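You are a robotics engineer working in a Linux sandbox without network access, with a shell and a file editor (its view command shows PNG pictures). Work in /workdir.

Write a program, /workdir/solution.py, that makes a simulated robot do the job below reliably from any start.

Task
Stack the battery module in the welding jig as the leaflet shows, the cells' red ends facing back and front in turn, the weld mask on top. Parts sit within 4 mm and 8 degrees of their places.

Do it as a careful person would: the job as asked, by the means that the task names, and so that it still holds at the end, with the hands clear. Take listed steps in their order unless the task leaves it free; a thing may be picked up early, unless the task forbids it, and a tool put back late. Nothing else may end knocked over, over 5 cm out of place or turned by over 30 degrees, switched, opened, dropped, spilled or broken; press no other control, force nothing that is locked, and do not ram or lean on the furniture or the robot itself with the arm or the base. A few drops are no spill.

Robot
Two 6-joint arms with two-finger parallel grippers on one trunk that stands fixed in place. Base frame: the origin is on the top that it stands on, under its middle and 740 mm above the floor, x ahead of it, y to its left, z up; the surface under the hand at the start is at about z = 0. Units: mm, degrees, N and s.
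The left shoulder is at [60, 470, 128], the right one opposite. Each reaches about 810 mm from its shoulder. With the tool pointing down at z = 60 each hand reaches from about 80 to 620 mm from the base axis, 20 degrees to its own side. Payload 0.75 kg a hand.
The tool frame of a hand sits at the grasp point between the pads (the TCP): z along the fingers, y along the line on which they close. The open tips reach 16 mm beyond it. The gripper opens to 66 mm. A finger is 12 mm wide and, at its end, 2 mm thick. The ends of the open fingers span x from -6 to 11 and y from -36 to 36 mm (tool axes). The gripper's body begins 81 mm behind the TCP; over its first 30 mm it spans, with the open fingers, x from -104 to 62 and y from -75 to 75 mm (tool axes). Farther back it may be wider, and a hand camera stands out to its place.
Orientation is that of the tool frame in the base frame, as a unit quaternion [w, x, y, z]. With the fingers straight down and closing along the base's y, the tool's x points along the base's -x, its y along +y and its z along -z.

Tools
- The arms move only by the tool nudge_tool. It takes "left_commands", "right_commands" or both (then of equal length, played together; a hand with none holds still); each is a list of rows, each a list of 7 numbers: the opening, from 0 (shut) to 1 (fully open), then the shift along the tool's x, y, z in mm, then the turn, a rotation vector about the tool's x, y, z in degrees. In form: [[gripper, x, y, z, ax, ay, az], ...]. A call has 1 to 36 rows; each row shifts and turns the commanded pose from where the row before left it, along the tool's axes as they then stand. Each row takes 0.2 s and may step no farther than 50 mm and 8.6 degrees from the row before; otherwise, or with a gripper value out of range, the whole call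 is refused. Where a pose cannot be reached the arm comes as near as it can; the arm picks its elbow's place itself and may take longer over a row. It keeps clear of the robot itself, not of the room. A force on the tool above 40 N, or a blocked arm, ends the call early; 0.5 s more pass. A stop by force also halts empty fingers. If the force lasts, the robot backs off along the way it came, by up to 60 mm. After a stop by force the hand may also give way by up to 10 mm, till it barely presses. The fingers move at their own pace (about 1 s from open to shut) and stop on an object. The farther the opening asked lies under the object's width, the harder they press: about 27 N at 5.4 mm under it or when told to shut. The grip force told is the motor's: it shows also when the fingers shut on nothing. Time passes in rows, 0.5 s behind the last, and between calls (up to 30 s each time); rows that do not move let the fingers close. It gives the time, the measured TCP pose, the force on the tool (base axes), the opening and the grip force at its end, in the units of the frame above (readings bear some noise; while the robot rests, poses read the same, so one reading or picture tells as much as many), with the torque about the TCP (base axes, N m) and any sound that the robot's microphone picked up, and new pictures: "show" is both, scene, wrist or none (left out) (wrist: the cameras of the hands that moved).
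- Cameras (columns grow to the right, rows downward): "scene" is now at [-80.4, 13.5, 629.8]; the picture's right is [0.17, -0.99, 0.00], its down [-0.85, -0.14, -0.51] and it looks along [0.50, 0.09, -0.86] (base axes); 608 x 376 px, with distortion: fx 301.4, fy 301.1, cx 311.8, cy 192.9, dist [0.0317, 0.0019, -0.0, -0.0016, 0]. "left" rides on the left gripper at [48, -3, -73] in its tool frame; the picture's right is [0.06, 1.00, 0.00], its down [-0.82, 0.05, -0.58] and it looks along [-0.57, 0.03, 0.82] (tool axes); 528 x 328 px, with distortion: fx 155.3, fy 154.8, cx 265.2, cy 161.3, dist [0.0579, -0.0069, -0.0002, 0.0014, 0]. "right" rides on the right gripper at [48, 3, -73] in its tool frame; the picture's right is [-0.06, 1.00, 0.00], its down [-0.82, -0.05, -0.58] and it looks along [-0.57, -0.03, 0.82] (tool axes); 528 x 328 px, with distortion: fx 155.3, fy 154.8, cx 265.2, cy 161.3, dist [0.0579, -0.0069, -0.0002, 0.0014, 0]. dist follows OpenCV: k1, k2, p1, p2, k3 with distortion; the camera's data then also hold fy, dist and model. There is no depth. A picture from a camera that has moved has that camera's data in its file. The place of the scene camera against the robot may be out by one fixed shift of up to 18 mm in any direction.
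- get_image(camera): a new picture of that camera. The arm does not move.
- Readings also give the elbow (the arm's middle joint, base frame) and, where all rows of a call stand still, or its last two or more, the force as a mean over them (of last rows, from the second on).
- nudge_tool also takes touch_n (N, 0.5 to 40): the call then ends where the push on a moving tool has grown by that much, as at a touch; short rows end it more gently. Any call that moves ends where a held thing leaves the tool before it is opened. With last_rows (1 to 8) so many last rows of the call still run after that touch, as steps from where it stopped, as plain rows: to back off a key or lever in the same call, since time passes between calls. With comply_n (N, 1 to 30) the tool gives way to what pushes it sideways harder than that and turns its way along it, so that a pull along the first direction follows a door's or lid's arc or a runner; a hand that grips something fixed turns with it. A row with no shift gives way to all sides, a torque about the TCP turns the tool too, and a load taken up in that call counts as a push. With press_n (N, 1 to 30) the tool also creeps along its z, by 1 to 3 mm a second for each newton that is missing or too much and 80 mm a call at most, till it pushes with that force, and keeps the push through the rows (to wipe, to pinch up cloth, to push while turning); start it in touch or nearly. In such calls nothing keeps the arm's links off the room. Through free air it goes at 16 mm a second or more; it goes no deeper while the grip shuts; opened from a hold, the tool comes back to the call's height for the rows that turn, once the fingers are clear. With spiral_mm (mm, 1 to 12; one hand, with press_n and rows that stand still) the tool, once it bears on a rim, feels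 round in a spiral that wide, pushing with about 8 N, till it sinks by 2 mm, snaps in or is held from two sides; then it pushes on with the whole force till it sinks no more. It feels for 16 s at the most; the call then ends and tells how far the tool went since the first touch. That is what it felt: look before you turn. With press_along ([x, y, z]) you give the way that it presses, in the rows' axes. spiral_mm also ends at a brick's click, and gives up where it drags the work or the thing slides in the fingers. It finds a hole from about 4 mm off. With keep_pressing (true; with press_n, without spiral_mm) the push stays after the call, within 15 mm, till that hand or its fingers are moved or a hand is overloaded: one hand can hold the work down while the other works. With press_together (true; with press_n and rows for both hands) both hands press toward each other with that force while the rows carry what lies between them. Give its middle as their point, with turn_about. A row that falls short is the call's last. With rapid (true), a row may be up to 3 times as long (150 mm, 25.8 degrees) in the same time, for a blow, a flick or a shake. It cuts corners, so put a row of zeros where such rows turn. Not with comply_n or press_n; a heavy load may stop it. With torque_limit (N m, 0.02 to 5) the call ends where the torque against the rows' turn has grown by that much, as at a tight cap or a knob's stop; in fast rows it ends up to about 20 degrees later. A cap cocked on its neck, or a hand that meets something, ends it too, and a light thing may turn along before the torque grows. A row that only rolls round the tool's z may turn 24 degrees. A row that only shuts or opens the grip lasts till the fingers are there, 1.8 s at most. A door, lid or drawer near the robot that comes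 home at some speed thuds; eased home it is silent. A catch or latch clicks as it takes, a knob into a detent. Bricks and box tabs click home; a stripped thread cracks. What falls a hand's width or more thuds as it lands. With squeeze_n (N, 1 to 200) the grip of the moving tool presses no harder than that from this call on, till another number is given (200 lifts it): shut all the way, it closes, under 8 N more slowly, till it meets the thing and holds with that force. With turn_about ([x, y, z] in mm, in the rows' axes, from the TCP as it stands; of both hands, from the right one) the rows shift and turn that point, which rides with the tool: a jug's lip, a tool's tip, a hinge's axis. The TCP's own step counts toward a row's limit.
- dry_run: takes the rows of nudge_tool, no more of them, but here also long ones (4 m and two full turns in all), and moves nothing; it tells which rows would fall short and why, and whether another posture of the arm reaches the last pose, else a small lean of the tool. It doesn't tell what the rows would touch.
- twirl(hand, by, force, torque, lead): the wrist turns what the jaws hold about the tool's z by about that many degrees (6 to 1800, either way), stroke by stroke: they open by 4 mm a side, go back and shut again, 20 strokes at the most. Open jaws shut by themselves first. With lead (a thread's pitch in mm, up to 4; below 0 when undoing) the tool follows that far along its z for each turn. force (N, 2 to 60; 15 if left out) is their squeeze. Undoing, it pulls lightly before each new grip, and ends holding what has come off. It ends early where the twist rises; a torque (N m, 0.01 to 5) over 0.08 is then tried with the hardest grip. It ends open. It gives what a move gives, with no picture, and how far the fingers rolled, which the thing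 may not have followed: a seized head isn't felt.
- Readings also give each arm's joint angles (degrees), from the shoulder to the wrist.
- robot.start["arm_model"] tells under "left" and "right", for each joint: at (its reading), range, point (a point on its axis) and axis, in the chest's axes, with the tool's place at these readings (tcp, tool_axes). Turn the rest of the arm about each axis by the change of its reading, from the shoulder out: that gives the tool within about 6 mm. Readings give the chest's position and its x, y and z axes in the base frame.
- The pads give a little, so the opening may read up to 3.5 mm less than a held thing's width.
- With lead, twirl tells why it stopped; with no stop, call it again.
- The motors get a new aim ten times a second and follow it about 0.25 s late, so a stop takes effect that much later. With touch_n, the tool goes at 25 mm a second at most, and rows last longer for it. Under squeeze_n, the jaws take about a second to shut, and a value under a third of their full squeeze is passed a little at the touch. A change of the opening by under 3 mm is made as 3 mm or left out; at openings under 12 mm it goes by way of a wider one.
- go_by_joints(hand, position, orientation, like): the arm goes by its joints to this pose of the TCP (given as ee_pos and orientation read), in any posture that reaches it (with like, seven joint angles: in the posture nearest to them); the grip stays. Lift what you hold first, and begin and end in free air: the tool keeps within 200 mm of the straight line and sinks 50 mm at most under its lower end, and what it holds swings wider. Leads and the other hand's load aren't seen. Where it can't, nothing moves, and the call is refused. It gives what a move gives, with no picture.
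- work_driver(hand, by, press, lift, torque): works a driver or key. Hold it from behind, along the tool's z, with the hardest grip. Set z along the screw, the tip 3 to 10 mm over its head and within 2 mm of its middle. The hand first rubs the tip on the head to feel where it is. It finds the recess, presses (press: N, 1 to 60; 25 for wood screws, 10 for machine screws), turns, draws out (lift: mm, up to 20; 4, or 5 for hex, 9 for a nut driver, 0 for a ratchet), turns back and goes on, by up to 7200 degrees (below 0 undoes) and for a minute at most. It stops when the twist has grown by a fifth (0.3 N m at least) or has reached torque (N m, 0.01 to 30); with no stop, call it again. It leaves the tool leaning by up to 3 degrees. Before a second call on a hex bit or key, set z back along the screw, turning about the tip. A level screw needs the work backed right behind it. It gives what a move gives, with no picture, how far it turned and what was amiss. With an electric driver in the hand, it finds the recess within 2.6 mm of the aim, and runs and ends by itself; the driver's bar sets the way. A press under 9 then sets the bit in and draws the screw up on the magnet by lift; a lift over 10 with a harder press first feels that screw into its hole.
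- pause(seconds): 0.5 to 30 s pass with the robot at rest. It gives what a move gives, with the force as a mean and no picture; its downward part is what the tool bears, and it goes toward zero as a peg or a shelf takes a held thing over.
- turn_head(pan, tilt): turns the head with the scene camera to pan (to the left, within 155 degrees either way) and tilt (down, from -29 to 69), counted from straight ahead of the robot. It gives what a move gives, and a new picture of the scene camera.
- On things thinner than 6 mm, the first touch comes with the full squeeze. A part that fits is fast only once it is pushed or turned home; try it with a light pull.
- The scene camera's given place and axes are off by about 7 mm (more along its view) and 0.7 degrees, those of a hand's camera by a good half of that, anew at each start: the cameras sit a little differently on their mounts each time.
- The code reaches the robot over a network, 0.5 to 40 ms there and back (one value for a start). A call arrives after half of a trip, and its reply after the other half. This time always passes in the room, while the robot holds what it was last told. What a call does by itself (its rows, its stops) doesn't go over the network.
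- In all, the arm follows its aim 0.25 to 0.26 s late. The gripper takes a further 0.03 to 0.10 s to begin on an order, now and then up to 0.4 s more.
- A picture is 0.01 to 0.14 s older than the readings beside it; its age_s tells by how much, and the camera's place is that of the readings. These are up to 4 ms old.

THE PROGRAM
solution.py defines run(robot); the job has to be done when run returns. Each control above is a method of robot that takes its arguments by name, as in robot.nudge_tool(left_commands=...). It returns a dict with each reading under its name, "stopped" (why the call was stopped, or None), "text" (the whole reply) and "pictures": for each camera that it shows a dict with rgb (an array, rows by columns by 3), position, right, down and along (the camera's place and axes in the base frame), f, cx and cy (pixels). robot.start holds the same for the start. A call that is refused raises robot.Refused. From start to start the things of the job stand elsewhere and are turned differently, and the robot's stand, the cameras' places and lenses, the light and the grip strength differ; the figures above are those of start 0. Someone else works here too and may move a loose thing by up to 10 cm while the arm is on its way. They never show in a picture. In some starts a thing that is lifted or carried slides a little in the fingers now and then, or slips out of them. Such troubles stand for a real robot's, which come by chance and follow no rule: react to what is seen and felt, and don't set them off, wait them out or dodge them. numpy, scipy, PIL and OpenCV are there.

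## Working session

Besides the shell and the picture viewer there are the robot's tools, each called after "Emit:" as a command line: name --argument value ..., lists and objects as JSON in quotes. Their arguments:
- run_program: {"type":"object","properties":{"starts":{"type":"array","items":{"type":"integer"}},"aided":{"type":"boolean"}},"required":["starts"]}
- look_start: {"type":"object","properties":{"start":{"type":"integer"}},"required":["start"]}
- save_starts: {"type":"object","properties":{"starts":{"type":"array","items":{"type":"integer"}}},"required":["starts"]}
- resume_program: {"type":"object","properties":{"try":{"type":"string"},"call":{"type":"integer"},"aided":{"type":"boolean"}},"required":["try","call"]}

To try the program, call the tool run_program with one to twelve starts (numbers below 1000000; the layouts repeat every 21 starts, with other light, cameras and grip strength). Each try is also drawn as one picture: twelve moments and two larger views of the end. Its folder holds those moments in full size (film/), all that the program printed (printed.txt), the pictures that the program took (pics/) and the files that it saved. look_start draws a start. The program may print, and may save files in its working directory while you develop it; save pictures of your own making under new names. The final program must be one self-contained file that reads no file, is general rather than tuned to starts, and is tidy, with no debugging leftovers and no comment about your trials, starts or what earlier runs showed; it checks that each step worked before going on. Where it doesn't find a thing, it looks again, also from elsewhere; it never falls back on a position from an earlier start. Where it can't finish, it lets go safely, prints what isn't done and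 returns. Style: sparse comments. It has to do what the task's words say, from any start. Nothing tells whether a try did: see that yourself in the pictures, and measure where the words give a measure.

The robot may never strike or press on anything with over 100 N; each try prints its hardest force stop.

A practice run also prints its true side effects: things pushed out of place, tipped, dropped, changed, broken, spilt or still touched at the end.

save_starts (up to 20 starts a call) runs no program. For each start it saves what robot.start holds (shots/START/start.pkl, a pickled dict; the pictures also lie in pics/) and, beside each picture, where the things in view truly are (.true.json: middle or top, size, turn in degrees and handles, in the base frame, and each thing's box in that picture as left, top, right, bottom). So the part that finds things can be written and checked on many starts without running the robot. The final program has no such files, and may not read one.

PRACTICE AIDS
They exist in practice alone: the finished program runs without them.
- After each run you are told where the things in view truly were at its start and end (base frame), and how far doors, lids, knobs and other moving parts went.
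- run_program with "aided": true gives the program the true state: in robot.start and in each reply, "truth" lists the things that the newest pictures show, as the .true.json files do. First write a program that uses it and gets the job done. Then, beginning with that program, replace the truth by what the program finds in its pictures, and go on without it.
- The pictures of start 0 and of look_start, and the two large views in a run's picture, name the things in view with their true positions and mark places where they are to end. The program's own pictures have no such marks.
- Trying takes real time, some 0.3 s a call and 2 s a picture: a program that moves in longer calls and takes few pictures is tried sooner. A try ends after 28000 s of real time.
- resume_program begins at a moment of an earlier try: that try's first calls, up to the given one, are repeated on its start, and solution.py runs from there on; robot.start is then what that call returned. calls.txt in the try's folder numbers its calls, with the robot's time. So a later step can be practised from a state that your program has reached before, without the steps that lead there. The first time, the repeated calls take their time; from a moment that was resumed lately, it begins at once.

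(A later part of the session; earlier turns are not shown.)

```bash
cd /workdir; cat src/d_models.py src/e_kin.py
```

```text
# ---------------------------------------------------------------- the things of the job
# Each is modelled as it lies in the jig: x to the back, y to the left, z up from its underside.

PITCH, PIN_Y, STUD_X = 32.3, 113.05, 18.0
FLOOR, WALL_TOP, POST_TOP, PIN_TOP = 12.0, 70.6, 120.0, 160.0
TABLE_HALF = 605.0
BAYS = PITCH * np.arange(2.5, -3, -1)
SLOTS = PITCH * np.arange(2, -3, -1)
TRAY_SPOTS = [(x, y) for x in (-52, 52) for y in (-62, 0, 62)]
RACK_SPOTS = [(0, y) for y in (-72, -36, 0, 36, 72)]
DOWN = np.diag([-1.0, 1, -1])
TIPS = np.array([5, 0, 16.0])
PADS = pose(TIPS - [0, 0, 4])


class Grip:
    """A way to hold a shape: the tool's pose T in its frame, and the fingers' openings.

    A skew grip comes in askew, at the pose `approach`, and lets the closing fingers turn the part."""

    def __init__(self, T, cost, skew, thick, gap, release):
        tips = pose(apply(T, TIPS))
        self.T, self.approach = T, tips @ pose(R=T[:3, :3] @ rot(skew)) @ pose(-TIPS)
        self.cost, self.skew, self.thick, self.gap, self.release = cost, norm(skew), thick, gap, release
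        self.least = max(thick - 4.5, .6)


def grips(closing, tips, leans, spots=(0,), cost=0, skews=((0, 0, 0),), **openings):
    return [Grip(pose([0, spot, tips + 5 * abs(np.sin(lean * RAD))], rot([0, 0, closing + flip]) @ rot([0, -lean, 0]) @ DOWN) @ pose(-TIPS),
                 cost + abs(lean) / 8 + abs(spot) / 20 + norm(skew) / 3, skew, **openings)
            for lean in leans for flip in (0, 180) for spot in spots for skew in skews]


def jig_shape():
    s = Shape()
    inner, slot, groove, post = 28.9, 2.25, 33.8, 96.3
    s.block(-54.4, 54.4, -150, 150, 0, FLOOR, step=5, bevel=.8)
    for e in (-1, 1):
        s.block(-40, 40, e * post, e * 125.5, FLOOR, POST_TOP, step=4, bevel=.8)
        s.rod(0, e * PIN_Y, POST_TOP + 3, PIN_TOP - 7, 3.95, DARK)
        s.solid(-2.8, 2.8, e * PIN_Y - 2.8, e * PIN_Y + 2.8, POST_TOP, PIN_TOP)
        s.line((e * 40, -post, WALL_TOP), (e * 40, post, WALL_TOP), (e, 0, 1), step=4)
        s.solid(e * groove, e * 40, -post, post, FLOOR, WALL_TOP)
        s.line((-inner, e * post, FLOOR), (inner, e * post, FLOOR), (0, e, 0), BRIGHT, step=4)
        for y0, y1 in zip([*(SLOTS + slot), -post], [post, *(SLOTS - slot)]):
            s.solid(e * inner, e * 40, y0, y1, FLOOR, WALL_TOP)
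            s.line((e * inner, y0, WALL_TOP), (e * inner, y1, WALL_TOP), (-e, 0, 1))
        for y in SLOTS:
            for o in (-1, 1):
                a = (e * inner, y + o * slot, WALL_TOP)
                s.line(a, (e * groove, *a[1:]), (0, -o, 0), BRIGHT, trim=1.2)
                s.line(a, (*a[:2], FLOOR + 8), (0, -o, 0), BRIGHT, step=5)
            s.line((e * groove, y - slot, WALL_TOP), (e * groove, y + slot, WALL_TOP), (-e, 0, 0), BRIGHT)
    return s.done()


def plate_shape():
    s = Shape(2.5)
    s.solid(-33, 33, -1.5, 1.5, 0, 102)
    for e in (-1, 1):
        for o in (-1, 1):
            s.line((e * 33, o * 1.5, 0), (e * 33, o * 1.5, 102), (e, o, 0), bevel=.5)
            s.line((-33, o * 1.5, 51 + 51 * e), (33, o * 1.5, 51 + 51 * e), (0, o, e), bevel=.5)
            s.line((e * 33, -.3, 51 + 51 * o), (e * 33, .3, 51 + 51 * o), (e, 0, o), WARM if o < 0 else ANY, weight=6)
    s.mark((-27, -10, 10, 27), [0], 99, 'yellow', .6)
    s.mark((-25, 0, 25), [0], 55, 'yellow', .4)
    s.mark((-42, 42), [0], 102, 'yellow', -.3)
    s.mark((-20, 20), (-9, 9), 102, 'yellow', -.3)
    openings = dict(leans=(0, 10, 20, -10), thick=3, gap=20, release=13)
    return s.done(period=180, grips=grips(0, 69, **openings) + grips(0, 80, cost=3, **openings))


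def cell_shape():
    s = Shape()
    s.block(-28, 28, -13.8, 13.8, 0, 108.6, foot=True, bevel=2, trim=3)
    s.rect(10, 26.1, -11.75, 11.75, 108.8, RED)
    for x in (-STUD_X, STUD_X):
        s.ring(x, 0, 113.2, 6.6, BRIGHT, n=18)
        s.solid(x - 2.2, x + 2.2, -2.2, 2.2, 108, 120)
    s.ring(0, 0, 109, 4.1, BRIGHT, n=10)
    s.mark((12, 24), (-10, 10), 108, 'red', .6)
    s.mark((-24, -12), (-10, 10), 108, 'dark', .25)
    s.mark((-STUD_X, 0), [0], 110, 'dark', -.25)
    s.mark((-20, 20), [0], 30, 'blue', .3)
    openings = dict(leans=(0, 10, 18), spots=(-1.5, 1.5), thick=56, gap=66, release=66)
    return s.done(grips=[g for tips, cost in ((77, 0), (83, 2), (90, 4)) for g in grips(90, tips, cost=cost, **openings)])


def carrier_shape():
    s = Shape()
    s.solid(-30, 30, -124.6, 124.6, 0, 3)
    s.rect(-30, 30, -124.6, 124.6, 3, WARM, step=5)
    s.block(-5.1, 5.1, -102, 102, 3, 12.8, step=6)
    for e in (-1, 1):
        s.ring(0, e * PIN_Y, 3, 4.2, WARM, True, 10)
        s.ring(-STUD_X, e * PIN_Y, 4, 6.7, WARM, True, 12)
        s.block(8.5, 28.1, e * 103.7, e * 122.5, 3, 7.6, DARK if e > 0 else RED)
        s.mark((14, 22), (e * 109, e * 117), 7, 'dark' if e > 0 else 'red', .15)
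        for y in BAYS:
            s.ring(e * STUD_X, y, 3, 8.25, WARM, True)
    for k, y in enumerate(SLOTS):
        e = 1 if k % 2 else -1
        s.block(e * 5.1, e * 29.3, y - 1.1, y + 1.1, 3, 9.2)
    s.mark((-22, 0, 22), (-97, *SLOTS, 97), 4, 'orange', .7)
    s.mark((-39, 39), np.linspace(-110, 110, 6), 3, 'orange', -.5)
    s.mark((-15, 15), (-134, 134), 3, 'orange', -.3)
    return s.done(grips=grips(90, 5.5, (0, 10, 20, 28, -10, -20), (-14, 14), thick=10.2, gap=24, release=16.5))


def mask_shape():
    s = Shape()
    s.solid(-29.2, 29.2, -124.6, 124.6, 16.4, 20.4)
    s.rect(-29.2, 29.2, -124.6, 124.6, 20.4, WARM, step=5)
    s.block(-6.7, 6.7, -29.5, 29.5, 20.4, 43.5, DARK, bevel=2)
    for e in (-1, 1):
        s.ring(0, e * PIN_Y, 20.4, 3.9, WARM, True, 10)
        s.solid(e * 12, e * 24, -87, 87, 0, 16.4)
        for y in BAYS:
            s.ring(e * STUD_X, y, 20.4, 4.05, WARM, True, 10)
    s.mark((-22, 0, 22), (-117, -97, -65, 65, 97, 117), 20.4, 'yellow', .8)
    s.mark([0], (-20, 0, 20), 40, 'dark', .2)
    s.mark((-39, 39), np.linspace(-110, 110, 6), 20.4, 'yellow', -.5)
    s.mark((-15, 15), (-134, 134), 20.4, 'yellow', -.3)
    return s.done(period=180, grips=grips(90, 26, (0, 10, 20, 28, -10, -20), (0, -12, 12), thick=13.4, gap=36, release=26))


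def link_shape(knob=None):
    s = Shape(1.5)
    s.solid(-7.4, 7.4, -24, 24, 0, 2)
    s.rect(-7.4, 7.4, -24, 24, 1.8, trim=1)
    s.block(-7.4, 7.4, -5, 5, 2, 15, {'dark': DARK, 'red': RED, None: ANY}[knob], trim=1, bevel=.5)
    for e in (-1, 1):
        s.ring(0, e * PITCH / 2, 1.8, 4.25, hole=True)
    if knob:
        s.mark((-5, 5), (-21, -11, 11, 21), 2, 'orange', .7)
        s.mark((-3, 3), [0], 12, knob, .5)
        s.mark((-22, 22), (-16, 16), 2, 'orange', -.8)
        s.mark([0], (-36, 36), 2, 'orange', -.4)
    else:
        s.mark((-4, 4), (-19, -10, 10, 19), 2, 'busy', .7)
        s.mark((-4, 4), [0], 10, 'busy', .3)
        s.mark((-26, 26), (-20, 0, 20), 2, 'busy', -.5)
        s.mark((-6, 6), (-50, -38, 38, 50), 2, 'busy', -.7)
        s.mark([0], (-10, 0, 10), 4, 'orange', -1)
    leans, skews = (0, 10, 20, 30, -10, -20, -30), [(roll, 0, yaw) for roll in (0, -12, 12) for yaw in (0, -22, 22)]
    return s.done(period=180, need=.3, grips=grips(0, 5, leans, skews=skews, thick=10, gap=24, release=16)
                  + grips(90, 7, leans, cost=4, skews=skews, thick=14.8, gap=30, release=20))


def tray_shape():
    s = Shape(5)
    s.block(-92, 92, -92, 92, 0, 20, DARK, foot=True, bevel=1)
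    s.mark((-85, 0, 85), (-85, 85), 18, 'dark', .3)
    s.mark((-102, 102), (-70, 0, 70), 10, 'dark', -.2)
    s.mark((-70, 0, 70), (-102, 102), 10, 'dark', -.2)
    for x, y in TRAY_SPOTS:
        s.mark((x - 18, x + 18), [y], 45, 'blue', .08)
        s.mark((x + 13, x + 23), (y - 9, y + 9), 113, 'red', .1)
    return s.done(holds=('cell', TRAY_SPOTS, 5))


def rack_shape():
    s = Shape(4)
    s.block(-40, 40, -92, 92, 0, 30, DARK, foot=True, bevel=.5)
    s.mark((-36, 36), (-86, -54, -18, 18, 54, 86), 12, 'dark', .3)
    s.mark((-50, 50), (-70, 0, 70), 5, 'dark', -.2)
    s.mark((-25, 25), (-102, 102), 5, 'dark', -.2)
    for x, y in RACK_SPOTS:
        s.mark((-28, 0, 28), [y], 103, 'yellow', .1)
        s.mark((-28, 28), [y], 40, 'yellow', .06)
        s.mark((-42, 42), [y], 112, 'yellow', -.05)
    return s.done(period=180, holds=('plate', RACK_SPOTS, 6))


def leaflet_shape():
    s = Shape(10)
    s.line((0, -211.5, 5), (0, 211.5, 5), (-1, 0, 0), BRIGHT)
    s.line((151.5, -211.5, 266), (151.5, 211.5, 266), (0, 0, 1), BRIGHT)
    for e in (-1, 1):
        s.line((0, e * 211.5, 5), (151.5, e * 211.5, 266), (0, e, 0), BRIGHT)
    for z in range(0, 280, 20):
        s.solid(.577 * z - 4, 220, -220, 220, z, z + 20)
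    return s.done(hollow=True)


def table_shape():
    """The table from the middle of its back edge, with the wall behind it and limits to both sides."""
    s = Shape(12)
    s.solid(-15, 200, -900, 900, 0, 900)
    for e in (-1, 1):
        s.line((0, e * 260, 0), (0, e * 590, 0), (1, 0, 0), BRIGHT)
        s.line((0, e * TABLE_HALF, 0), (-380, e * TABLE_HALF, 0), (0, e, 0), BRIGHT)
        s.solid(-900, 0, e * (TABLE_HALF + 130), e * 900, 0, 900)
    return s.done(hollow=True)


def stand_shape():
    s = Shape()
    drums = [(0, 0, 49, 38), (0, 0, 32, 100)] + [(60, y, r, z) for y in (-470, 470) for r, z in ((110, 12), (66, 80), (50, 160))]
    for x, y, r, z in drums:
        for a, b in ((r, .42 * r), (.42 * r, r), (.76 * r, .76 * r)):
            s.solid(x - a, x + a, y - b, y + b, 0, z)
    for z in range(100, 500, 80):
        s.solid(-.2 * z - 10, 36 - .2 * z, -18, 18, z, z + 80)
    for y in (-470, 470):
        s.solid(-150, 60, y - 55, y + 55, 0, 80)
    return s.done()


SHAPES = {'jig': jig_shape(), 'plate': plate_shape(), 'cell': cell_shape(), 'carrier': carrier_shape(), 'mask': mask_shape(),
          'link': link_shape(), 'black link': link_shape('dark'), 'red link': link_shape('red'),
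          'tray': tray_shape(), 'rack': rack_shape(), 'leaflet': leaflet_shape(), 'table': table_shape(), 'stand': stand_shape()}


# ---------------------------------------------------------------- kinematics and estimation

JOINTS = [0, 1, 3, 4, 5, 6]


class Chain:
    """The six moving joints of an arm."""

    def __init__(self, model, chest):
        self.zero = np.array(model['at'], float)[JOINTS]
        self.point = np.array(model['point'], float)[JOINTS] + chest
        self.axis = np.array(model['axis'], float)[JOINTS]
        self.axis /= norm(self.axis, 1)[:, None]
        self.low, self.high = np.array(model['range'], float)[JOINTS].T + [[3], [-3]]
        self.tool = pose(np.array(model['tcp']) + chest, rigid(np.array(model['tool_axes']).T))
        self.wrist = apply(inv(self.tool), self.point[4])
        self.span = .992 * (norm(self.point[2] - self.point[1]) + norm(self.point[4] - self.point[2]))

    def links(self, q):
        R, t, axes, points = np.eye(3), np.zeros(3), [], []
        for a, p, d in zip(self.axis, self.point, q - self.zero):
            axes.append(R @ a)
            points.append(R @ p + t)
            turn = rot(a * d)
            t, R = t + R @ (p - turn @ p), R @ turn
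        return np.array(axes), np.array(points), pose(t, R) @ self.tool

    def fk(self, q):
        return self.links(q)[2]

    def jacobian(self, q):
        axes, points, T = self.links(q)
        return T, np.c_[np.cross(axes, T[:3, 3] - points) @ T[:3, :3] * RAD, axes @ T[:3, :3]].T

    def torque(self, q):
        """Torque of the arm's own weight about each joint."""
        axes, points, T = self.links(q)
        tau = np.zeros(6)
        for n, centre, weight in ((2, points[1:3].mean(0), 8), (3, points[[2, 4]].mean(0), 7.5), (6, apply(T, [-10, 0, -120]), 9)):
            tau[:n] += (axes * np.cross(centre - points, [0, 0, -weight / 1000])).sum(1)[:n]
        return tau

    def solve(self, T, q):
        scale = np.array([1, 1, 1, 3, 3, 3.0])
        for _ in range(25):
            here, J = self.jacobian(q)
            miss = untwist(inv(here) @ T) * scale
            if np.abs(miss).max() < 2e-3:
                return q
            J = J * scale[:, None]
            step = np.linalg.solve(J.T @ J + .01 * np.eye(6), J.T @ miss)
            q = q + step * min(1, 25 / np.abs(step).max())

    def ik(self, T, near=None):
        """Joints for the pose T, elbow up and not stretched out, or None."""
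        wrist = apply(T, self.wrist) - self.point[1]
        if norm(wrist) > self.span:
            return None
        if near is None:
            near = np.array([self.zero[0], 5, 70, 0, 95, 0.0])
            here = self.fk(near)[:3, 3] - self.point[1]
            near[0] += self.axis[0, 2] * wrap(np.degrees(np.arctan2(wrist[1], wrist[0]) - np.arctan2(here[1], here[0])))
            here, J = self.jacobian(near)
            near[5] = J[5, 5] * yaw_of(inv(here) @ T)
        q = self.solve(T, near)
        return q if q is not None and self.allows(q) else None

    def allows(self, q):
        return (q > self.low).all() and (q < self.high).all() and q[2] > 14 and q[4] > 20


class Belief:
    """One Gaussian estimate of all poses and of the errors of arms and cameras."""

    def __init__(self):
        self.value, self.slot, self.cov = {}, {}, np.zeros((0, 0))

    def __getitem__(self, key):
        return self.value[key]

    def set(self, key, value, cov):
        if key not in self.slot:
            self.slot[key] = slice(len(self.cov), len(self.cov) + 6)
            self.cov = np.pad(self.cov, (0, 6))
        s = self.slot[key]
        self.cov[s], self.cov[:, s] = 0, 0
        self.value[key], self.cov[s, s] = value, cov

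    def loosen(self, key, cov):
        s = self.slot[key]
        self.cov[s, s] += cov

    def fade(self, key, keep, cov):
        s = self.slot[key]
        self.value[key] = self.value[key] * keep
        self.cov[s] *= keep
        self.cov[:, s] *= keep
        self.cov[s, s] += (1 - keep ** 2) * cov

    def matrix(self, terms):
        H = np.zeros((6, len(self.cov)))
        for key, block in terms:
            H[:, self.slot[key]] += block
        return H

    def update(self, H, before, change, after):
        """A fit has moved the quantity H x by `change` and its covariance from `before` to `after`."""
        K = self.cov @ H.T @ np.linalg.inv(before)
        self.cov -= K @ (before - after) @ K.T
        self.cov = (self.cov + self.cov.T) / 2
        dx = K @ change
        for key, s in self.slot.items():
            v = self.value[key]
            self.value[key] = v @ twist(dx[s]) if v.ndim == 2 else v + dx[s]
```

```bash
cd /workdir; cat src/f_arm.py src/g_world.py
```

```text
# ---------------------------------------------------------------- arms and head

MOUNT = {'left': pose([48, -3, -72.5], rot([-28.0, -26.4, 83.63])), 'right': pose([48, 3, -73], rot([-26.85, -28.5, 90.22]))}
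SLACK = spread([.5, .5, .6, .2, .2, .15])
OPEN = 66.0
BAND = np.array([.27, .75, .2, .1, .08, .28])
FINGER_OUTLINE = np.array([[10, 1.5, 15.9], [10, 0, 16.6], [-.2, -.6, 15], [-22.6, 5.5, -51.5], [-22, 70, -55],
                           [20, 70, -45], [21.5, 36, -35], [19.8, 23.4, -34.4]])


class Trouble(Exception):
    """A step did not go as planned."""


class Missing(Trouble):
    def __init__(self, thing):
        super().__init__(f'the {thing.kind} is not where it should be')
        self.thing = thing


def finger_shape(width):
    s = Shape(2.0)
    for e in (-1, 1):
        for a, b, out, step in (((10, 1.5, 15.9), (18.4, 20.1, -26.8), (1, 0, 0), 2), ((8, -.1, 16.3), (1.8, -.4, 15.3), (0, 0, 1), 1),
                                ((.6, -.4, 16.1), (-20.3, 4.9, -44.8), (-1, 0, 0), 2), ((6.2, 7.4, -55.2), (17.9, 7.65, -55.1), (0, 0, 1), 1),
                                ((12.4, 6.3, -43.9), (20.2, 7.3, -52.3), (-1, 0, 0), 1), ((8.5, 5.5, -29.9), (11.2, 5.9, -41.6), (-1, 0, 0), 1)):
            a, b = ((np.array(p) + [0, width / 2, 0]) * [1, e, 1] for p in (a, b))
            s.line(a, b, out, DARK, trim=1, step=step)
    return s.done()


def hand_balls(width):
    """Fingers, camera, body and wrist as balls (x, y, z, radius) in the tool's frame."""
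    balls = [(x, e * (width / 2 + y), 16 - u, 0) for u in range(0, 53, 4) for e in (-1, 1)
             for x in np.linspace(-.335 * u, 10 + .195 * u, 3) for y in np.linspace(.09 * u, 2 + .43 * u, 2 + u // 20)]
    balls += [(x, e * (width / 2 + 17), z, 12) for x in (-12, 10) for z in (-48, -62, -76) for e in (-1, 1)]
    balls += [(52, y, -78, 16) for y in (-12, 12)]
    balls += [(x, y, z, 13) for x in np.linspace(-91, 49, 8) for y in np.linspace(-62, 62, 7) for z in (-94, -112)]
    balls += [(x, y, -135, 22) for x in (-18, 18) for y in (-85, -60, 60, 85)]
    return np.array(balls + [(0, 0, -150, 55), (0, 0, -205, 50)], float)


class Arm:
    """An arm with its camera. Its poses are the readings, corrected by what the camera has shown."""

    def __init__(self, robot, hand, belief):
        self.robot, self.hand, self.belief = robot, hand, belief
        self.chain = Chain(robot.start['arm_model'][hand], np.array(robot.start['chest position'], float))
        self.shoulder = self.chain.point[1]
        self.offset, self.flex, self.slack, self.mount = ((hand, k) for k in ('offset', 'flex', 'slack', 'mount'))
        belief.set(self.mount, MOUNT[hand], spread([2.5, 2.5, 4, .3, .3, .3]))
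        belief.set(self.offset, np.zeros(6), spread([1, 1, 1.3, 2.2, 2, 2.2]))
        belief.set(self.flex, np.array([0, 0, 0, .3, .4, .4]), spread([0, .04, .08, .3, .3, .3]))
        belief.set(self.slack, np.zeros(6), SLACK)
        self.read(robot.start)
        self.pictured, self.opening, self.parked, self.touching = self.q, OPEN, False, False
        self.held = self.grip = None
        # A sliding joint trails its command by its band of friction, on the side it came from.
        self.band, self.side, self.command = BAND.copy(), np.zeros(6), self.q

    def read(self, reply):
        w, x, y, z = reply[self.hand + '_orientation']
        T = pose(reply[self.hand + '_ee_pos'], Rotation.from_quat([x, y, z, w]).as_matrix())
        q = np.array(reply[self.hand + '_joint angles'], float)[JOINTS]
        T[:3, :3] = rigid(T[:3, :3] + self.chain.fk(q)[:3, :3])
        fine = self.chain.solve(T, q)
        self.q = q if fine is None else fine
        self.width = reply[self.hand + '_gripper_width']

    def error(self, q):
        return self.belief[self.offset] + self.belief[self.flex] * self.chain.torque(q)

    def tool(self, q=None):
        q = self.q if q is None else q
        return self.chain.fk(q + self.error(q)) @ twist(self.belief[self.slack])

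    def joints_for(self, T, near=None):
        q = self.chain.ik(T @ inv(twist(self.belief[self.slack])), near)
        if q is not None:
            q = q - self.error(q - self.belief[self.offset])
            return q if (q > self.chain.low - 1).all() and (q < self.chain.high + 1).all() and q[2] > 13 else None

    def view(self, pic):
        view = View(pic)
        view.call = len(CALLS)  #dev
        view.source, view.q, view.width, view.mount = self, self.q, self.width, self.belief[self.mount]
        way = untwist(inv(self.chain.fk(self.pictured)) @ self.chain.fk(self.q))
        self.belief.fade(self.slack, np.exp(-norm(way[:3]) / 250 - norm(way[3:]) / 90 - .01), SLACK)
        self.pictured = self.q
        for e in (-1, 1):
            X = (FINGER_OUTLINE + [0, self.width / 2, 0]) * [1, e, 1]
            X = np.concatenate([np.linspace(a, b, 12) for a, b in zip(X, np.roll(X, -1, 0))])
            uv = view.project(apply(inv(view.mount), X))
            cv2.fillPoly(view.hidden, [np.round(uv).astype(np.int32)], 1)
        view.hidden = cv2.dilate(view.hidden, np.ones((5, 5)))
        view.hidden[int(view.c[1] + .3 * view.f[1]):] = 1
        view.T = self.camera(view)[0]
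        return view

    def camera(self, view):
        """The camera's pose, and how it hangs on the estimated errors."""
        J = self.chain.jacobian(view.q + self.error(view.q))[1]
        A = adjoint(inv(self.belief[self.mount]))
        return self.tool(view.q) @ self.belief[self.mount], [
            (self.offset, A @ J), (self.flex, A @ J * self.chain.torque(view.q)), (self.slack, A), (self.mount, np.eye(6))]

    def send(self, commands, **options):
        poses = [self.chain.fk(q) for q in (self.command, *commands)]
        rows = [[self.opening / OPEN, *map(float, untwist(inv(a) @ b))] for a, b in zip(poses, poses[1:])]
        for i in range(0, len(rows), 36):
            try:
                reply = self.robot.nudge_tool(**{self.hand + '_commands': rows[i:i + 36]}, **options)
            except self.robot.Refused as refusal:
                raise Trouble(f'a move was refused: {refusal}')
            self.read(reply)
            self.command = commands[min(i + 36, len(rows)) - 1]
            note_arm(self)  #dev
            why = reply['stopped'] or next((key for key in reply if 'out of reach' in key), None)
            if why:
                self.command, self.side, self.touching = self.q, np.zeros(6), False
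                raise Trouble(f'the {self.hand} arm stopped: {why}')
        return reply

    def look(self):
        return self.view(self.send([self.command], show='wrist')['pictures'][self.hand])

    def set_opening(self, opening):
        self.opening = opening
        self.send([self.command] * 2)

    def aim(self):
        return self.command - self.side * self.band

    def follow(self, path):
        """Moves through joint positions, a row for each, leading each joint by its friction."""
        commands, last = [], self.aim()
        for q in path:
            moved = np.abs(q - last) > .04
            self.side, last = np.where(moved, np.sign(q - last), self.side), np.where(moved, q, last)
            commands.append(q + self.side * self.band)
        self.send(commands)

    def rebase(self):
        """In free air, what lies between command and arm is sag; moves then count from where the arm is."""
        if not self.touching:
            self.command = self.q + self.side * self.band

    def travel(self, nodes, speed=30.0):
        """Moves through the nodes at up to `speed` mm a row, starting and ending gently."""
        self.rebase()
        fine = [self.aim()]
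        for q in nodes:
            fine += list(np.linspace(fine[-1], q, int(np.abs(q - fine[-1]).max() / 2) + 2)[1:])
        fine, poses = np.array(fine), [self.chain.fk(q) for q in fine]
        steps = np.array([untwist(inv(a) @ b) for a, b in zip(poses, poses[1:])])
        rows = np.r_[0, np.cumsum(np.maximum(norm(steps[:, :3], 1) / speed, norm(steps[:, 3:], 1) / (.2 * speed)) + 1e-9)]
        pace = np.ones(1)
        while pace.sum() < rows[-1]:
            k = np.arange(len(pace) + 1)
            pace = np.minimum(1, np.minimum(.3 + .35 * k, .15 + .3 * k[::-1]))
        at = np.cumsum(pace) / pace.sum() * rows[-1]
        self.follow(np.array([np.interp(at, rows, column) for column in fine.T]).T)

    def line(self, start, goal):
        """Joint positions along the straight line between two poses."""
        shift, turn = goal[:3, 3] - start[:3, 3], rotvec(goal[:3, :3] @ start[:3, :3].T)
        nodes = [self.q]
        for s in np.linspace(0, 1, int(norm(shift) / 8 + norm(turn) / 4) + 2)[1:]:
            nodes.append(self.joints_for(pose(start[:3, 3] + s * shift, rot(s * turn) @ start[:3, :3]), nodes[-1]))
            if nodes[-1] is None:
                raise Trouble('a pose is out of reach')
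        return nodes[1:]

    def move(self, goal, speed=14.0):
        self.travel(self.line(self.tool(self.aim() if self.touching else self.q), goal), speed)

    def rise(self, height):
        """Goes straight up, or as far as the arm reaches; returns how far."""
        here = self.tool()
        for h in np.arange(height, 1, -3):
            if self.joints_for(raised(here, h), self.q) is not None:
                self.move(raised(here, h), 8)
                return h
        return 0

    def miss(self, goal, point):
        here = self.tool()
        return np.r_[apply(goal, point) - apply(here, point), rotvec(goal[:3, :3] @ here[:3, :3].T)]

    def effect(self, point):
        """How the joints shift a point of the tool and turn it, in the base's axes."""
        T, J = self.chain.jacobian(self.q + self.error(self.q))
        return np.kron(np.eye(2), T[:3, :3]) @ adjoint(pose(-np.asarray(point))) @ J

    def settle(self, goal, point=TIPS, across=.6, height=1.2, turn=.7, tries=8):
        """Brings a point of the tool to its place in the goal pose, always coming down on it with the shoulder."""
        limit = np.array([across, across, height, turn, turn, turn])
        self.rebase()
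        for attempt in range(tries):
            miss, J = self.miss(goal, point) / limit, self.effect(point) / limit[:, None]
            note('    try', attempt, miss * limit)  #dev
            if np.abs(miss).max() < 1:
                return True
            best = np.inf
            for used in ([1, 2, 4], [0, 1, 2, 4], [1, 2, 4, 5], [0, 1, 2, 4, 5], [0, 1, 2, 3, 4, 5], [0], [5], [0, 5], [0, 3, 5]):
                dq = np.zeros(6)
                dq[used] = np.linalg.lstsq(J[:, used], miss, rcond=None)[0]
                cost = (np.maximum(np.abs(miss - J @ dq) - .5, 0) ** 2).sum() + .03 * len(used) + .1 * (3 in used)
                if cost < best:
                    best, step = cost, dq * (.7 if attempt else 1)
            before, side, aim = self.q, self.side, self.aim() + step
            hop = np.array([0, .55, 0, 0, 0, 0]) if step[1] and step[1] < .4 else 0
            self.follow([aim - hop] * 2 + [aim - hop / 2, aim] if np.any(hop) else np.linspace(self.aim(), aim, 3)[1:])
            self.band += .15 * (step - self.q + before) * self.side * (self.side * side < 0) * [1, 1, 0, 0, 0, 1]
            self.band = np.clip(self.band, .5 * BAND, 1.5 * BAND)
        return np.abs(self.miss(goal, point) / limit).max() < 1

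    def plunge(self, depth, point):
        """A short, quick move straight down, with no joint turning back."""
        J = self.effect(point)
        step = np.linalg.solve(J, [0, 0, -depth, 0, 0, 0])
        least = .035 * depth
        if step[1] < least:
            step[:] = 0
            step[1] = least
            step[[2, 4]] = np.linalg.lstsq(J[:3, [2, 4]], [0, 0, -depth] - least * J[:3, 1], rcond=None)[0]
        self.touching = True
        self.follow([self.aim() + step])

    def relax(self):
        """Takes the command back to where the arm is, so that it presses on nothing."""
        self.side, self.touching = np.zeros(6), False
        self.send(np.linspace(self.command, self.q, 4)[1:])


class Head:
    def __init__(self, robot, belief):
        self.robot, self.belief = robot, belief

    def look(self, pan=0.0, tilt=58.0):
        view = View(self.robot.turn_head(pan=pan, tilt=tilt)['pictures']['scene'])
        self.belief.set(self, view.T, spread([10, 10, 12, .6, .6, .6]))
        view.source = self
        view.call = len(CALLS)  #dev
        return view

    def camera(self, view):
        return self.belief[self], [(self, np.eye(6))]


# ---------------------------------------------------------------- what is where

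NOISE = spread([.15, .15, .25, .1, .1, .08])
SURE = np.zeros((6, 6))
ROUGH = [8, 8, .5, .2, .2, 4]
LINKS = ('link', 'black link', 'red link')


def shifted(view, fit, pads):
    """The best fit among poses to which a held thing may have moved."""
    moves = [(slide, 0) for slide in range(-6, 19, 4)] + [(slide, swing) for slide in (-5, 0) for swing in (-15, -10, -5, 5, 10, 15)]
    guesses = [fit.guess @ pads @ pose(R=rot([0, swing, 0])) @ inv(pads) @ pose([0, 0, -slide]) for slide, swing in moves]
    return hunt(view, fit.shape, guesses, fit.prior + spread([.7, .2, 1.3, .3, 1.5, .3], pads), fit.others, Fit.evidence)


class Thing:
    """Its pose is kept in the frame of the arm that holds it, else of the base it rests in, else of the robot."""

    def __init__(self, kind, base=None):
        self.kind, self.shape = kind, SHAPES[kind]
        self.holder, self.base, self.place, self.haunts, self.failed = None, base, None, [], []
        self.lost = self.done = False


class World:
    def __init__(self, robot):
        self.belief = Belief()
        self.arms = [Arm(robot, hand, self.belief) for hand in ('left', 'right')]
        self.head = Head(robot, self.belief)
        self.things, self.area = [], None
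        self.add('stand', np.eye(4), np.zeros(6))

    def add(self, kind, T=None, sigmas=ROUGH, base=None):
        thing = Thing(kind, base)
        self.things.append(thing)
        self.locate(thing, np.eye(4) if T is None else T, sigmas, base)
        thing.lost = T is None
        return thing

    def locate(self, thing, T, sigmas, base=None):
        thing.base, thing.lost = base, False
        self.belief.set(thing, T, spread(sigmas))

    def known(self):
        return [t for t in self.things if not t.lost and not (t.base and t.base.lost)]

    def where(self, thing):
        T = self.belief[thing]
        return thing.holder.tool() @ T if thing.holder else self.belief[thing.base] @ T if thing.base else T

    def in_the_way(self, view, thing, T):
        """The other things that may hide a thing at pose T in the camera's frame, in that frame."""
        def extent(shape, pose_):
            X = apply(pose_, shape.corners.reshape(-1, 3))
            return (X[:, :2] / np.maximum(X[:, 2:], 1)).min(0), (X[:, :2] / np.maximum(X[:, 2:], 1)).max(0)
        low, high = extent(thing.shape, T)
        found = []
        for other in self.things:
            if other is not thing and other.kind != 'table' and other.holder in (None, view.source) and (other in self.known() or other.base is thing):
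                To = T @ self.belief[other] if other.base is thing else inv(view.T) @ self.where(other)
                a, b = extent(other.shape, To)
                if (a < high + .1).all() and (b > low - .1).all():
                    found.append((other.shape, To))
        return found

    def match(self, view, thing, doubt=SURE, shape=None):
        """The fit of a thing where it is expected, with some added doubt."""
        belief, source = self.belief, view.source
        C, terms = (belief[source.mount], [(source.mount, np.eye(6))]) if thing.holder else source.camera(view)
        T = inv(C) @ (belief[thing] if thing.holder else self.where(thing))
        terms = [(key, -adjoint(inv(T)) @ block) for key, block in terms] + [(thing, np.eye(6))]
        H = belief.matrix(terms + ([(thing.base, adjoint(inv(belief[thing])))] if thing.base else []))
        others = () if shape else self.in_the_way(view, thing, T)
        return H, Fit(view, shape or thing.shape, T, H @ belief.cov @ H.T + doubt + NOISE, others)

    def see(self, view, thing, need=None, doubt=SURE, shape=None):
        """Whether the thing is where it is expected; if so, all estimates learn from it."""
        H, fit = self.match(view, thing, doubt, shape)
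        note_fit(view, thing, fit)  #dev
        if fit.score < (need or thing.shape.need) or fit.seen < 8:
            return False
        self.belief.loosen(thing, doubt)
        self.belief.update(H, fit.prior, untwist(inv(fit.guess) @ fit.T), fit.cov)
        view.T = view.source.camera(view)[0]
        return True

    def see_either(self, view, thing, doubt, wide):
        """The same, but with the wide doubt where that explains the picture much better."""
        near, far = (self.match(view, thing, d)[1] for d in (doubt, wide))
        return self.see(view, thing, doubt=wide if far.evidence() > near.evidence() + .07 * near.seen else doubt)

    def see_held(self, view, thing):
        """Sees how a thing sits in the fingers, allowing that it has slid or swung round the pads."""
        pads = inv(self.belief[thing]) @ PADS
        steady = spread([.3, .05, .3, .05, .4, .1], pads)
        near = self.match(view, thing, steady)[1]
        far = shifted(view, near, pads)
        if far and far.score > max(near.score + .04, .4) and far.evidence() > near.evidence() + .07 * near.seen:
            note('  shifted', thing.kind, near.score, far.score, untwist(inv(pads) @ inv(near.guess) @ far.T @ pads))  #dev
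            T = view.mount @ far.T
            self.belief.set(thing, T, spread([1, .4, 1, .6, 1.2, .6], inv(T) @ PADS))
        return self.see(view, thing, thing.shape.need - .07, steady)

    def see_fingers(self, view):
        fingers = Thing('stand')
        fingers.holder = view.source
        self.belief.set(fingers, np.eye(4), np.zeros((6, 6)))
        hidden, view.hidden = view.hidden, np.zeros_like(view.hidden)
        found = self.see(view, fingers, .4, shape=finger_shape(view.width))
        view.hidden = hidden
        return found

    def uncovered(self, view, grow=2):
        """Where the picture shows none of the things that are known."""
        cover = np.zeros((view.h, view.w), np.uint8)
        for thing in (t for t in self.known() if t.kind != 'table'):
            for box in apply(inv(view.T) @ self.where(thing), thing.shape.corners):
                X = np.concatenate([np.linspace(box[a], box[a | bit], 8) for a in range(8) for bit in (1, 2, 4) if not a & bit])
                X = X[X[:, 2] > 10]
                if len(X) > 2:
                    cv2.fillConvexPoly(cover, cv2.convexHull(np.round(view.project(X)).astype(np.int32)), 1)
        return 1 - np.maximum(cv2.dilate(cover, np.ones((2 * grow + 1,) * 2)), view.hidden).astype(np.float32)

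    def marks(self, thing):
        """The coloured marks of a thing; of a holder, with the parts that are still in it."""
        inside = [self.belief[t][:2, 3] for t in self.things if t.base is thing]
        return [m for m in thing.shape.marks if not thing.shape.holds or m[2] <= thing.shape.top
                or any(abs(m[1] - y) < 16 and abs(m[0] - x) < 45 for x, y in inside)]

    def leads(self, view, thing, area=None, count=1):
        """Where on the table the picture suggests a lost thing, with scores."""
        yaws = range(0, thing.shape.period, 15 if thing.kind in LINKS else 4)
        return sweep(view, self.marks(thing), area or self.area, yaws, self.uncovered(view), count)

    def confirm(self, view, thing, T):
        """Takes a lost thing as found if a hand's picture shows its edges and colours near pose T."""
        turns = (-24, -12, 0, 12, 24) if thing.kind in LINKS else (0,)
        guesses = [inv(view.T) @ T @ pose(yaw=turn) for turn in turns]
        fit = hunt(view, thing.shape, guesses, spread([4, 4, 1.5, .5, .5, 4]), self.in_the_way(view, thing, guesses[len(turns) // 2]))
        if fit is None:
            return False
        T = flat(view.T @ fit.T, 0)
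        note('  confirm', thing.kind, fit.score, fit.seen, likeness(view, self.marks(thing), T), untwist(T))  #dev
        if fit.score < .42 or fit.seen < 55 or likeness(view, self.marks(thing), T) < .35:
            return False
        self.locate(thing, T, [2, 2, .5, .3, .3, 2])
        thing.lost = not self.see(view, thing, .36)
        return not thing.lost


class Room:
    """The boxes that a hand and its load must keep clear of."""

    def __init__(self, world, without=()):
        things = [t for t in world.known() if not t.holder and t not in without]
        frames = np.array([world.where(t) @ pose(box.mean(0)) for t in things for box in t.shape.boxes])
        self.half = np.concatenate([t.shape.boxes[:, 1] - t.shape.boxes[:, 0] for t in things]) / 2
        self.centre, self.axes, self.size = frames[:, :3, 3], frames[:, :3, :3], norm(self.half, 1)

    def clearance(self, T, balls, floor=True):
        X = apply(T, balls[:, :3])
        low, high = X.min(0) - 45, X.max(0) + 45
        near = norm(self.centre - np.clip(self.centre, low, high), 1) < self.size
        gap = (X[:, 2] - balls[:, 3]).min() if floor else 40.0
        if near.any():
            axes = self.axes[near].transpose(2, 0, 1)
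            local = (axes @ X.T - (axes * self.centre[near]).sum(2, keepdims=True)).astype(np.float32)
            d = np.abs(local) - self.half[near].T[:, :, None].astype(np.float32)
            gap = min(gap, (np.sqrt((np.maximum(d, 0) ** 2).sum(0)) + np.minimum(d.max(0), 0) - balls[:, 3]).min())
        return min(gap, 40.0)


def shape_balls(shape, T=np.eye(4)):
    """Points all over a shape at pose T."""
    X = [np.stack(np.meshgrid(*(np.linspace(a, b, int((b - a) / 12) + 2) for a, b in box.T)), -1).reshape(-1, 3) for box in shape.boxes]
    X = apply(T, np.concatenate(X))
    return np.c_[X, np.zeros(len(X))]


def route(arm, goal, room, balls):
    """A short way in joint space from the arm's place to the goal that keeps well clear of everything."""
    error = arm.error(goal)

    def gap(q):
        return room.clearance(arm.chain.fk(q + error), balls)

    nodes, least = [arm.q, goal], min(7, gap(arm.q) - 1.5, gap(goal) - 1.5)
    for q in (arm.q, goal):
        T = arm.tool(q)
        inward = np.r_[arm.shoulder[:2] - T[:2, 3], 0]
        shifts = [(0, 0, z) for z in (40, 90, 150)] + [(x, 0, z) for x in (-90, 90) for z in (10, 70)]
        shifts += [inward / norm(inward) * r + [0, 0, z] for r, z in ((40, 40), (70, 0), (70, 90), (140, 60), (140, 140), (-70, 90))]
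        nodes += [n for n in (arm.joints_for(pose(s) @ T, q) for s in shifts) if n is not None]
        nodes.append(np.array([q[0], -5, 74, 0, 111, q[5]]))
    random = np.random.default_rng(0)

    def freedom(q):
        return gap(q) + .1 * arm.chain.fk(q)[2, 3]

    def climb(q):
        """Small random steps out of a narrow place."""
        for step in random.normal(size=(250, 6)) * [3, 3, 4, 2, 4, 4]:
            if arm.chain.allows(q + step) and min(gap(q + step), gap(q + step / 2)) > least and freedom(q + step) > freedom(q):
                q = q + step
                yield q

    for _ in range(3):
        way = shortest(nodes, [arm.chain.fk(q)[:3, 3] for q in nodes], gap, least)
        if way:
            return way
        nodes += [*list(climb(arm.q))[:40:2], *list(climb(goal))[:40:2]]
    raise Trouble('there is no clear way')


def shortest(nodes, places, gap, least):
    """The cheapest way from the first node to the second, with a toll on narrow gaps."""
    def length(i, j):
        return max(norm(places[i] - places[j]), 2.5 * np.abs(nodes[i] - nodes[j]).max())

    def toll(i, j):
        n, total = int(length(i, j) / 12) + 1, 0.0
        for k in sorted(range(1, n + 1), key=lambda k: (k * .618) % 1):
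            room = gap(nodes[i] + (nodes[j] - nodes[i]) * k / n)
            if room < least:
                return np.inf
            total += max(0, 30 - room) ** 2 / 6
        return total

    queue, came = [(0.0, 0.0, 0, 0, True)], {}
    while queue:
        guess, cost, i, j, checked = heapq.heappop(queue)
        if j in came or guess == np.inf:
            continue
        if not checked:
            extra = toll(i, j)
            heapq.heappush(queue, (guess + extra, cost + extra, i, j, True))
            continue
        came[j] = i
        if j == 1:
            way = [1]
            while came[way[-1]]:
                way.append(came[way[-1]])
            return [nodes[k] for k in reversed(way)]
        for k in set(range(len(nodes))) - set(came):
            c = cost + length(j, k) + 15
            heapq.heappush(queue, (c + length(k, 1), c, j, k, False))
```

```bash
cd /workdir; cat src/h_rig.py
```

```text
# ---------------------------------------------------------------- moving about and finding things

class Rig:
    """The robot in its surroundings."""

    def __init__(self, robot):
        self.robot = robot
        self.world = World(robot)
        self.belief, self.arms = self.world.belief, self.world.arms
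        self.jig, self.todo = None, []

    def balls(self, arm):
        if arm.held:
            return np.r_[hand_balls(arm.width), shape_balls(arm.held.shape, self.belief[arm.held])]
        return hand_balls(max(arm.width, arm.opening))

    def drive(self, arm, T):
        q = arm.joints_for(T)
        if q is None:
            raise Trouble('a pose is out of reach')
        arm.travel(route(arm, q, Room(self.world), self.balls(arm)))

    def park(self, arm):
        if not arm.parked:
            self.drive(arm, pose([330, arm.shoulder[1], 320], rot([0, -10, 0]) @ DOWN))
            arm.parked = True

    def go(self, arm, T):
        for other in self.arms:
            if other is not arm:
                self.park(other)
        arm.parked = False
        self.drive(arm, T)

    def vantage(self, arm, point, heading, slant, distances, margin=35):
        """A pose in free air from which the hand's camera sees the point, or None."""
        room, balls, turn = Room(self.world), self.balls(arm), rot([0, 0, heading])
        for distance in distances:
            for lean in (slant - 10, slant - 20, slant):
                T = pose(point + turn @ rot([0, -slant, 0]) @ [0, 0, distance], turn @ rot([0, -lean, 0]) @ DOWN)
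                T = T @ pose(-MOUNT[arm.hand][:3, 3])
                q = arm.joints_for(T)
                if q is not None and q[2] > 25 and room.clearance(T, balls) > margin:
                    return T

    def overview(self, pan=0.0, tilt=58.0):
        for arm in self.arms:
            self.park(arm)
        view = self.world.head.look(pan, tilt)
        if self.jig:
            self.world.see(view, self.jig, .25)
        return view

    def close_view(self, point, distances):
        """A hand's picture of a point on the table, or None."""
        around = apply(pose(point), [(x, y, 3) for x in (-20, 20) for y in (-20, 20)])
        ways = []
        for arm in (a for a in self.arms if not a.held):
            way = point[:2] - arm.shoulder[:2]
            for turn in (0, 45, -45, 90, -90, 140, -140):
                for slant in (0, -15, 15, 30, 45):
                    T = self.vantage(arm, point, np.degrees(np.arctan2(way[1], way[0])) + turn, slant, distances, 25)
                    if T is not None:
                        eye = apply(T, MOUNT[arm.hand][:3, 3])
                        hidden = sum(blocked(apply(inv(B), eye), apply(inv(B), around), t.shape.boxes).sum()
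                                     for t in self.world.known() for B in [self.world.where(t)])
                        ways.append((norm(eye - point) + 60 * hidden + abs(turn) / 6 + abs(slant) / 2 + norm(way) / 20, arm, T))
                if ways and min(w[0] for w in ways) < distances[0] + 45:
                    break
        if not ways:
            return None
        _, arm, T = min(ways, key=lambda w: w[0])
        self.go(arm, T)
        return arm.look()

    def landmark(self, kind, xs, ys, sigmas):
        """Finds a thing by its outline with the head, from any of these rough places; returns it and the picture."""
        for pan, tilt in ((0, 58), (10, 50), (-10, 66), (-10, 45)):
            view = self.overview(pan, tilt)
            guesses = [inv(view.T) @ pose([x, y, 0]) for x in xs for y in ys]
            fit = hunt(view, SHAPES[kind], guesses, spread([13, 13, 4, .5, .5, sigmas[5]]))
            note(kind, fit.score, fit.seen, untwist(view.T @ fit.T))  #dev
            if fit and fit.score > .33:
                thing = self.world.add(kind, flat(view.T @ fit.T, 0), sigmas)
                self.world.see(view, thing, .25)
                return thing, view
        raise Trouble(f'the {kind} was not found')

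    def survey(self):
        world = self.world
        for arm in self.arms:
            world.see_fingers(arm.view(self.robot.start['pictures'][arm.hand]))
        across = range(-120, 121, 60)
        self.jig, _ = self.landmark('jig', range(140, 321, 60), across, [15, 15, .3, .05, .05, 2.5])
        self.landmark('leaflet', range(380, 621, 60), across, [15, 15, 2, .3, .3, 3])
        table, view = self.landmark('table', range(560, 861, 60), across, [15, 15, 2, .2, .2, 1.5])
        x, y = self.belief[table][:2, 3]
        world.area = (-60, x - 25, y - TABLE_HALF + 22, y + TABLE_HALF - 22)
        for kind in ('tray', 'rack', 'carrier', 'mask'):
            thing = world.add(kind)
            if thing.shape.holds:
                part, spots, z = thing.shape.holds
                for x, y in spots:
                    world.add(part, pose([x, y, z]), [1.2, 1.2, .5, .7, .7, 1.5], thing)
            score, T = sweep(view, thing.shape.marks, world.area, range(0, thing.shape.period, 4))[0]
            note('sweep', kind, score, untwist(T))  #dev
            if score > .25:
                world.locate(thing, T, ROUGH)
                world.see(view, thing, .3)
        for kind in ('link',) * 4 + LINKS:
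            world.add(kind)
        for arm in self.arms:
            self.calibrate(arm)
        self.search([t for t in world.things if t.lost and t.kind not in LINKS])
        self.search([t for t in world.things if t.lost], limit=3)

    def calibrate(self, arm):
        """Learns the errors of an arm's joints from views of the jig."""
        side, seen = np.sign(arm.shoulder[1]), 0
        for heading, slant in ((-80, 38), (-140, 28), (-60, 12), (0, 35), (60, 5)):
            point = apply(self.belief[self.jig], [0, side * 50, 50])
            T = self.vantage(arm, point, side * heading, slant, (250, 280, 310))
            if T is not None:
                self.go(arm, T)
                seen += self.world.see(arm.look(), self.jig)
        note('offsets', arm.hand, seen, self.belief[arm.offset], untwist(self.belief[self.jig]))  #dev
        if not seen:
            raise Trouble(f'the {arm.hand} hand does not see the jig')

    def views(self, near):
        """Pictures to search in: of the place `near`, from the head, then from the hands all over the table."""
        if near is not None:
            yield self.close_view(np.r_[near[:2], 0], (240, 280))
        yield self.overview()
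        jig = self.belief[self.jig][:2, 3]
        behind = [self.world.where(t)[:2, 3] * (1 + 130 / norm(self.world.where(t)[:2, 3])) for t in self.world.known() if t.shape.holds]
        for point in [jig + [125, 70], jig + [125, -70], *behind, *((x, y) for y in (-480, -240, 0, 240, 480) for x in (520, 300, 80))]:
            if Room(self.world).clearance(pose([*point, 10]), np.zeros((1, 4)), floor=False) > 0:
                yield self.close_view(np.r_[point, 0], (230, 270, 320))
        yield self.overview(15, 50)
        yield self.overview(-15, 50)

    def search(self, things, near=None, limit=None):
        """Looks till these things are all known."""
        world, tried = self.world, []
        views = itertools.islice(self.views(near), limit)
        while any(t.lost for t in things):
            view = next(views, False)
            if view is False:
                return
            kinds = {t.kind: t for t in things if t.lost and view}
            leads = [(score, kind, T) for kind, t in kinds.items() for score, T in world.leads(view, t, count=7 if kind == 'link' else 2)]
            note('leads', *(f'{k} {s:.2f} {T[:2, 3]}' for s, k, T in leads if s > .1))  #dev
            for score, kind, T in sorted(leads, key=lambda lead: -lead[0]):
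                thing = next((t for t in things if t.lost and t.kind == kind), None)
                taken = [world.where(t)[:2, 3] for t in world.known() if t.kind in LINKS] + [p for k, p in tried if k == kind]
                if thing and score > .22 and all(norm(T[:2, 3] - p) > 25 for p in taken):
                    tried.append((kind, T[:2, 3]))
                    self.inspect(thing, T)

    def inspect(self, thing, T):
        view = self.close_view(T[:3, 3], (150, 180, 210, 250) if thing.kind in LINKS else (240, 280, 320))
        x, y = T[:2, 3]
        leads = self.world.leads(view, thing, (x - 40, x + 40, y - 40, y + 40), 2) if view else ()
        return any(score > .15 and self.world.confirm(view, thing, T) for score, T in leads)
```

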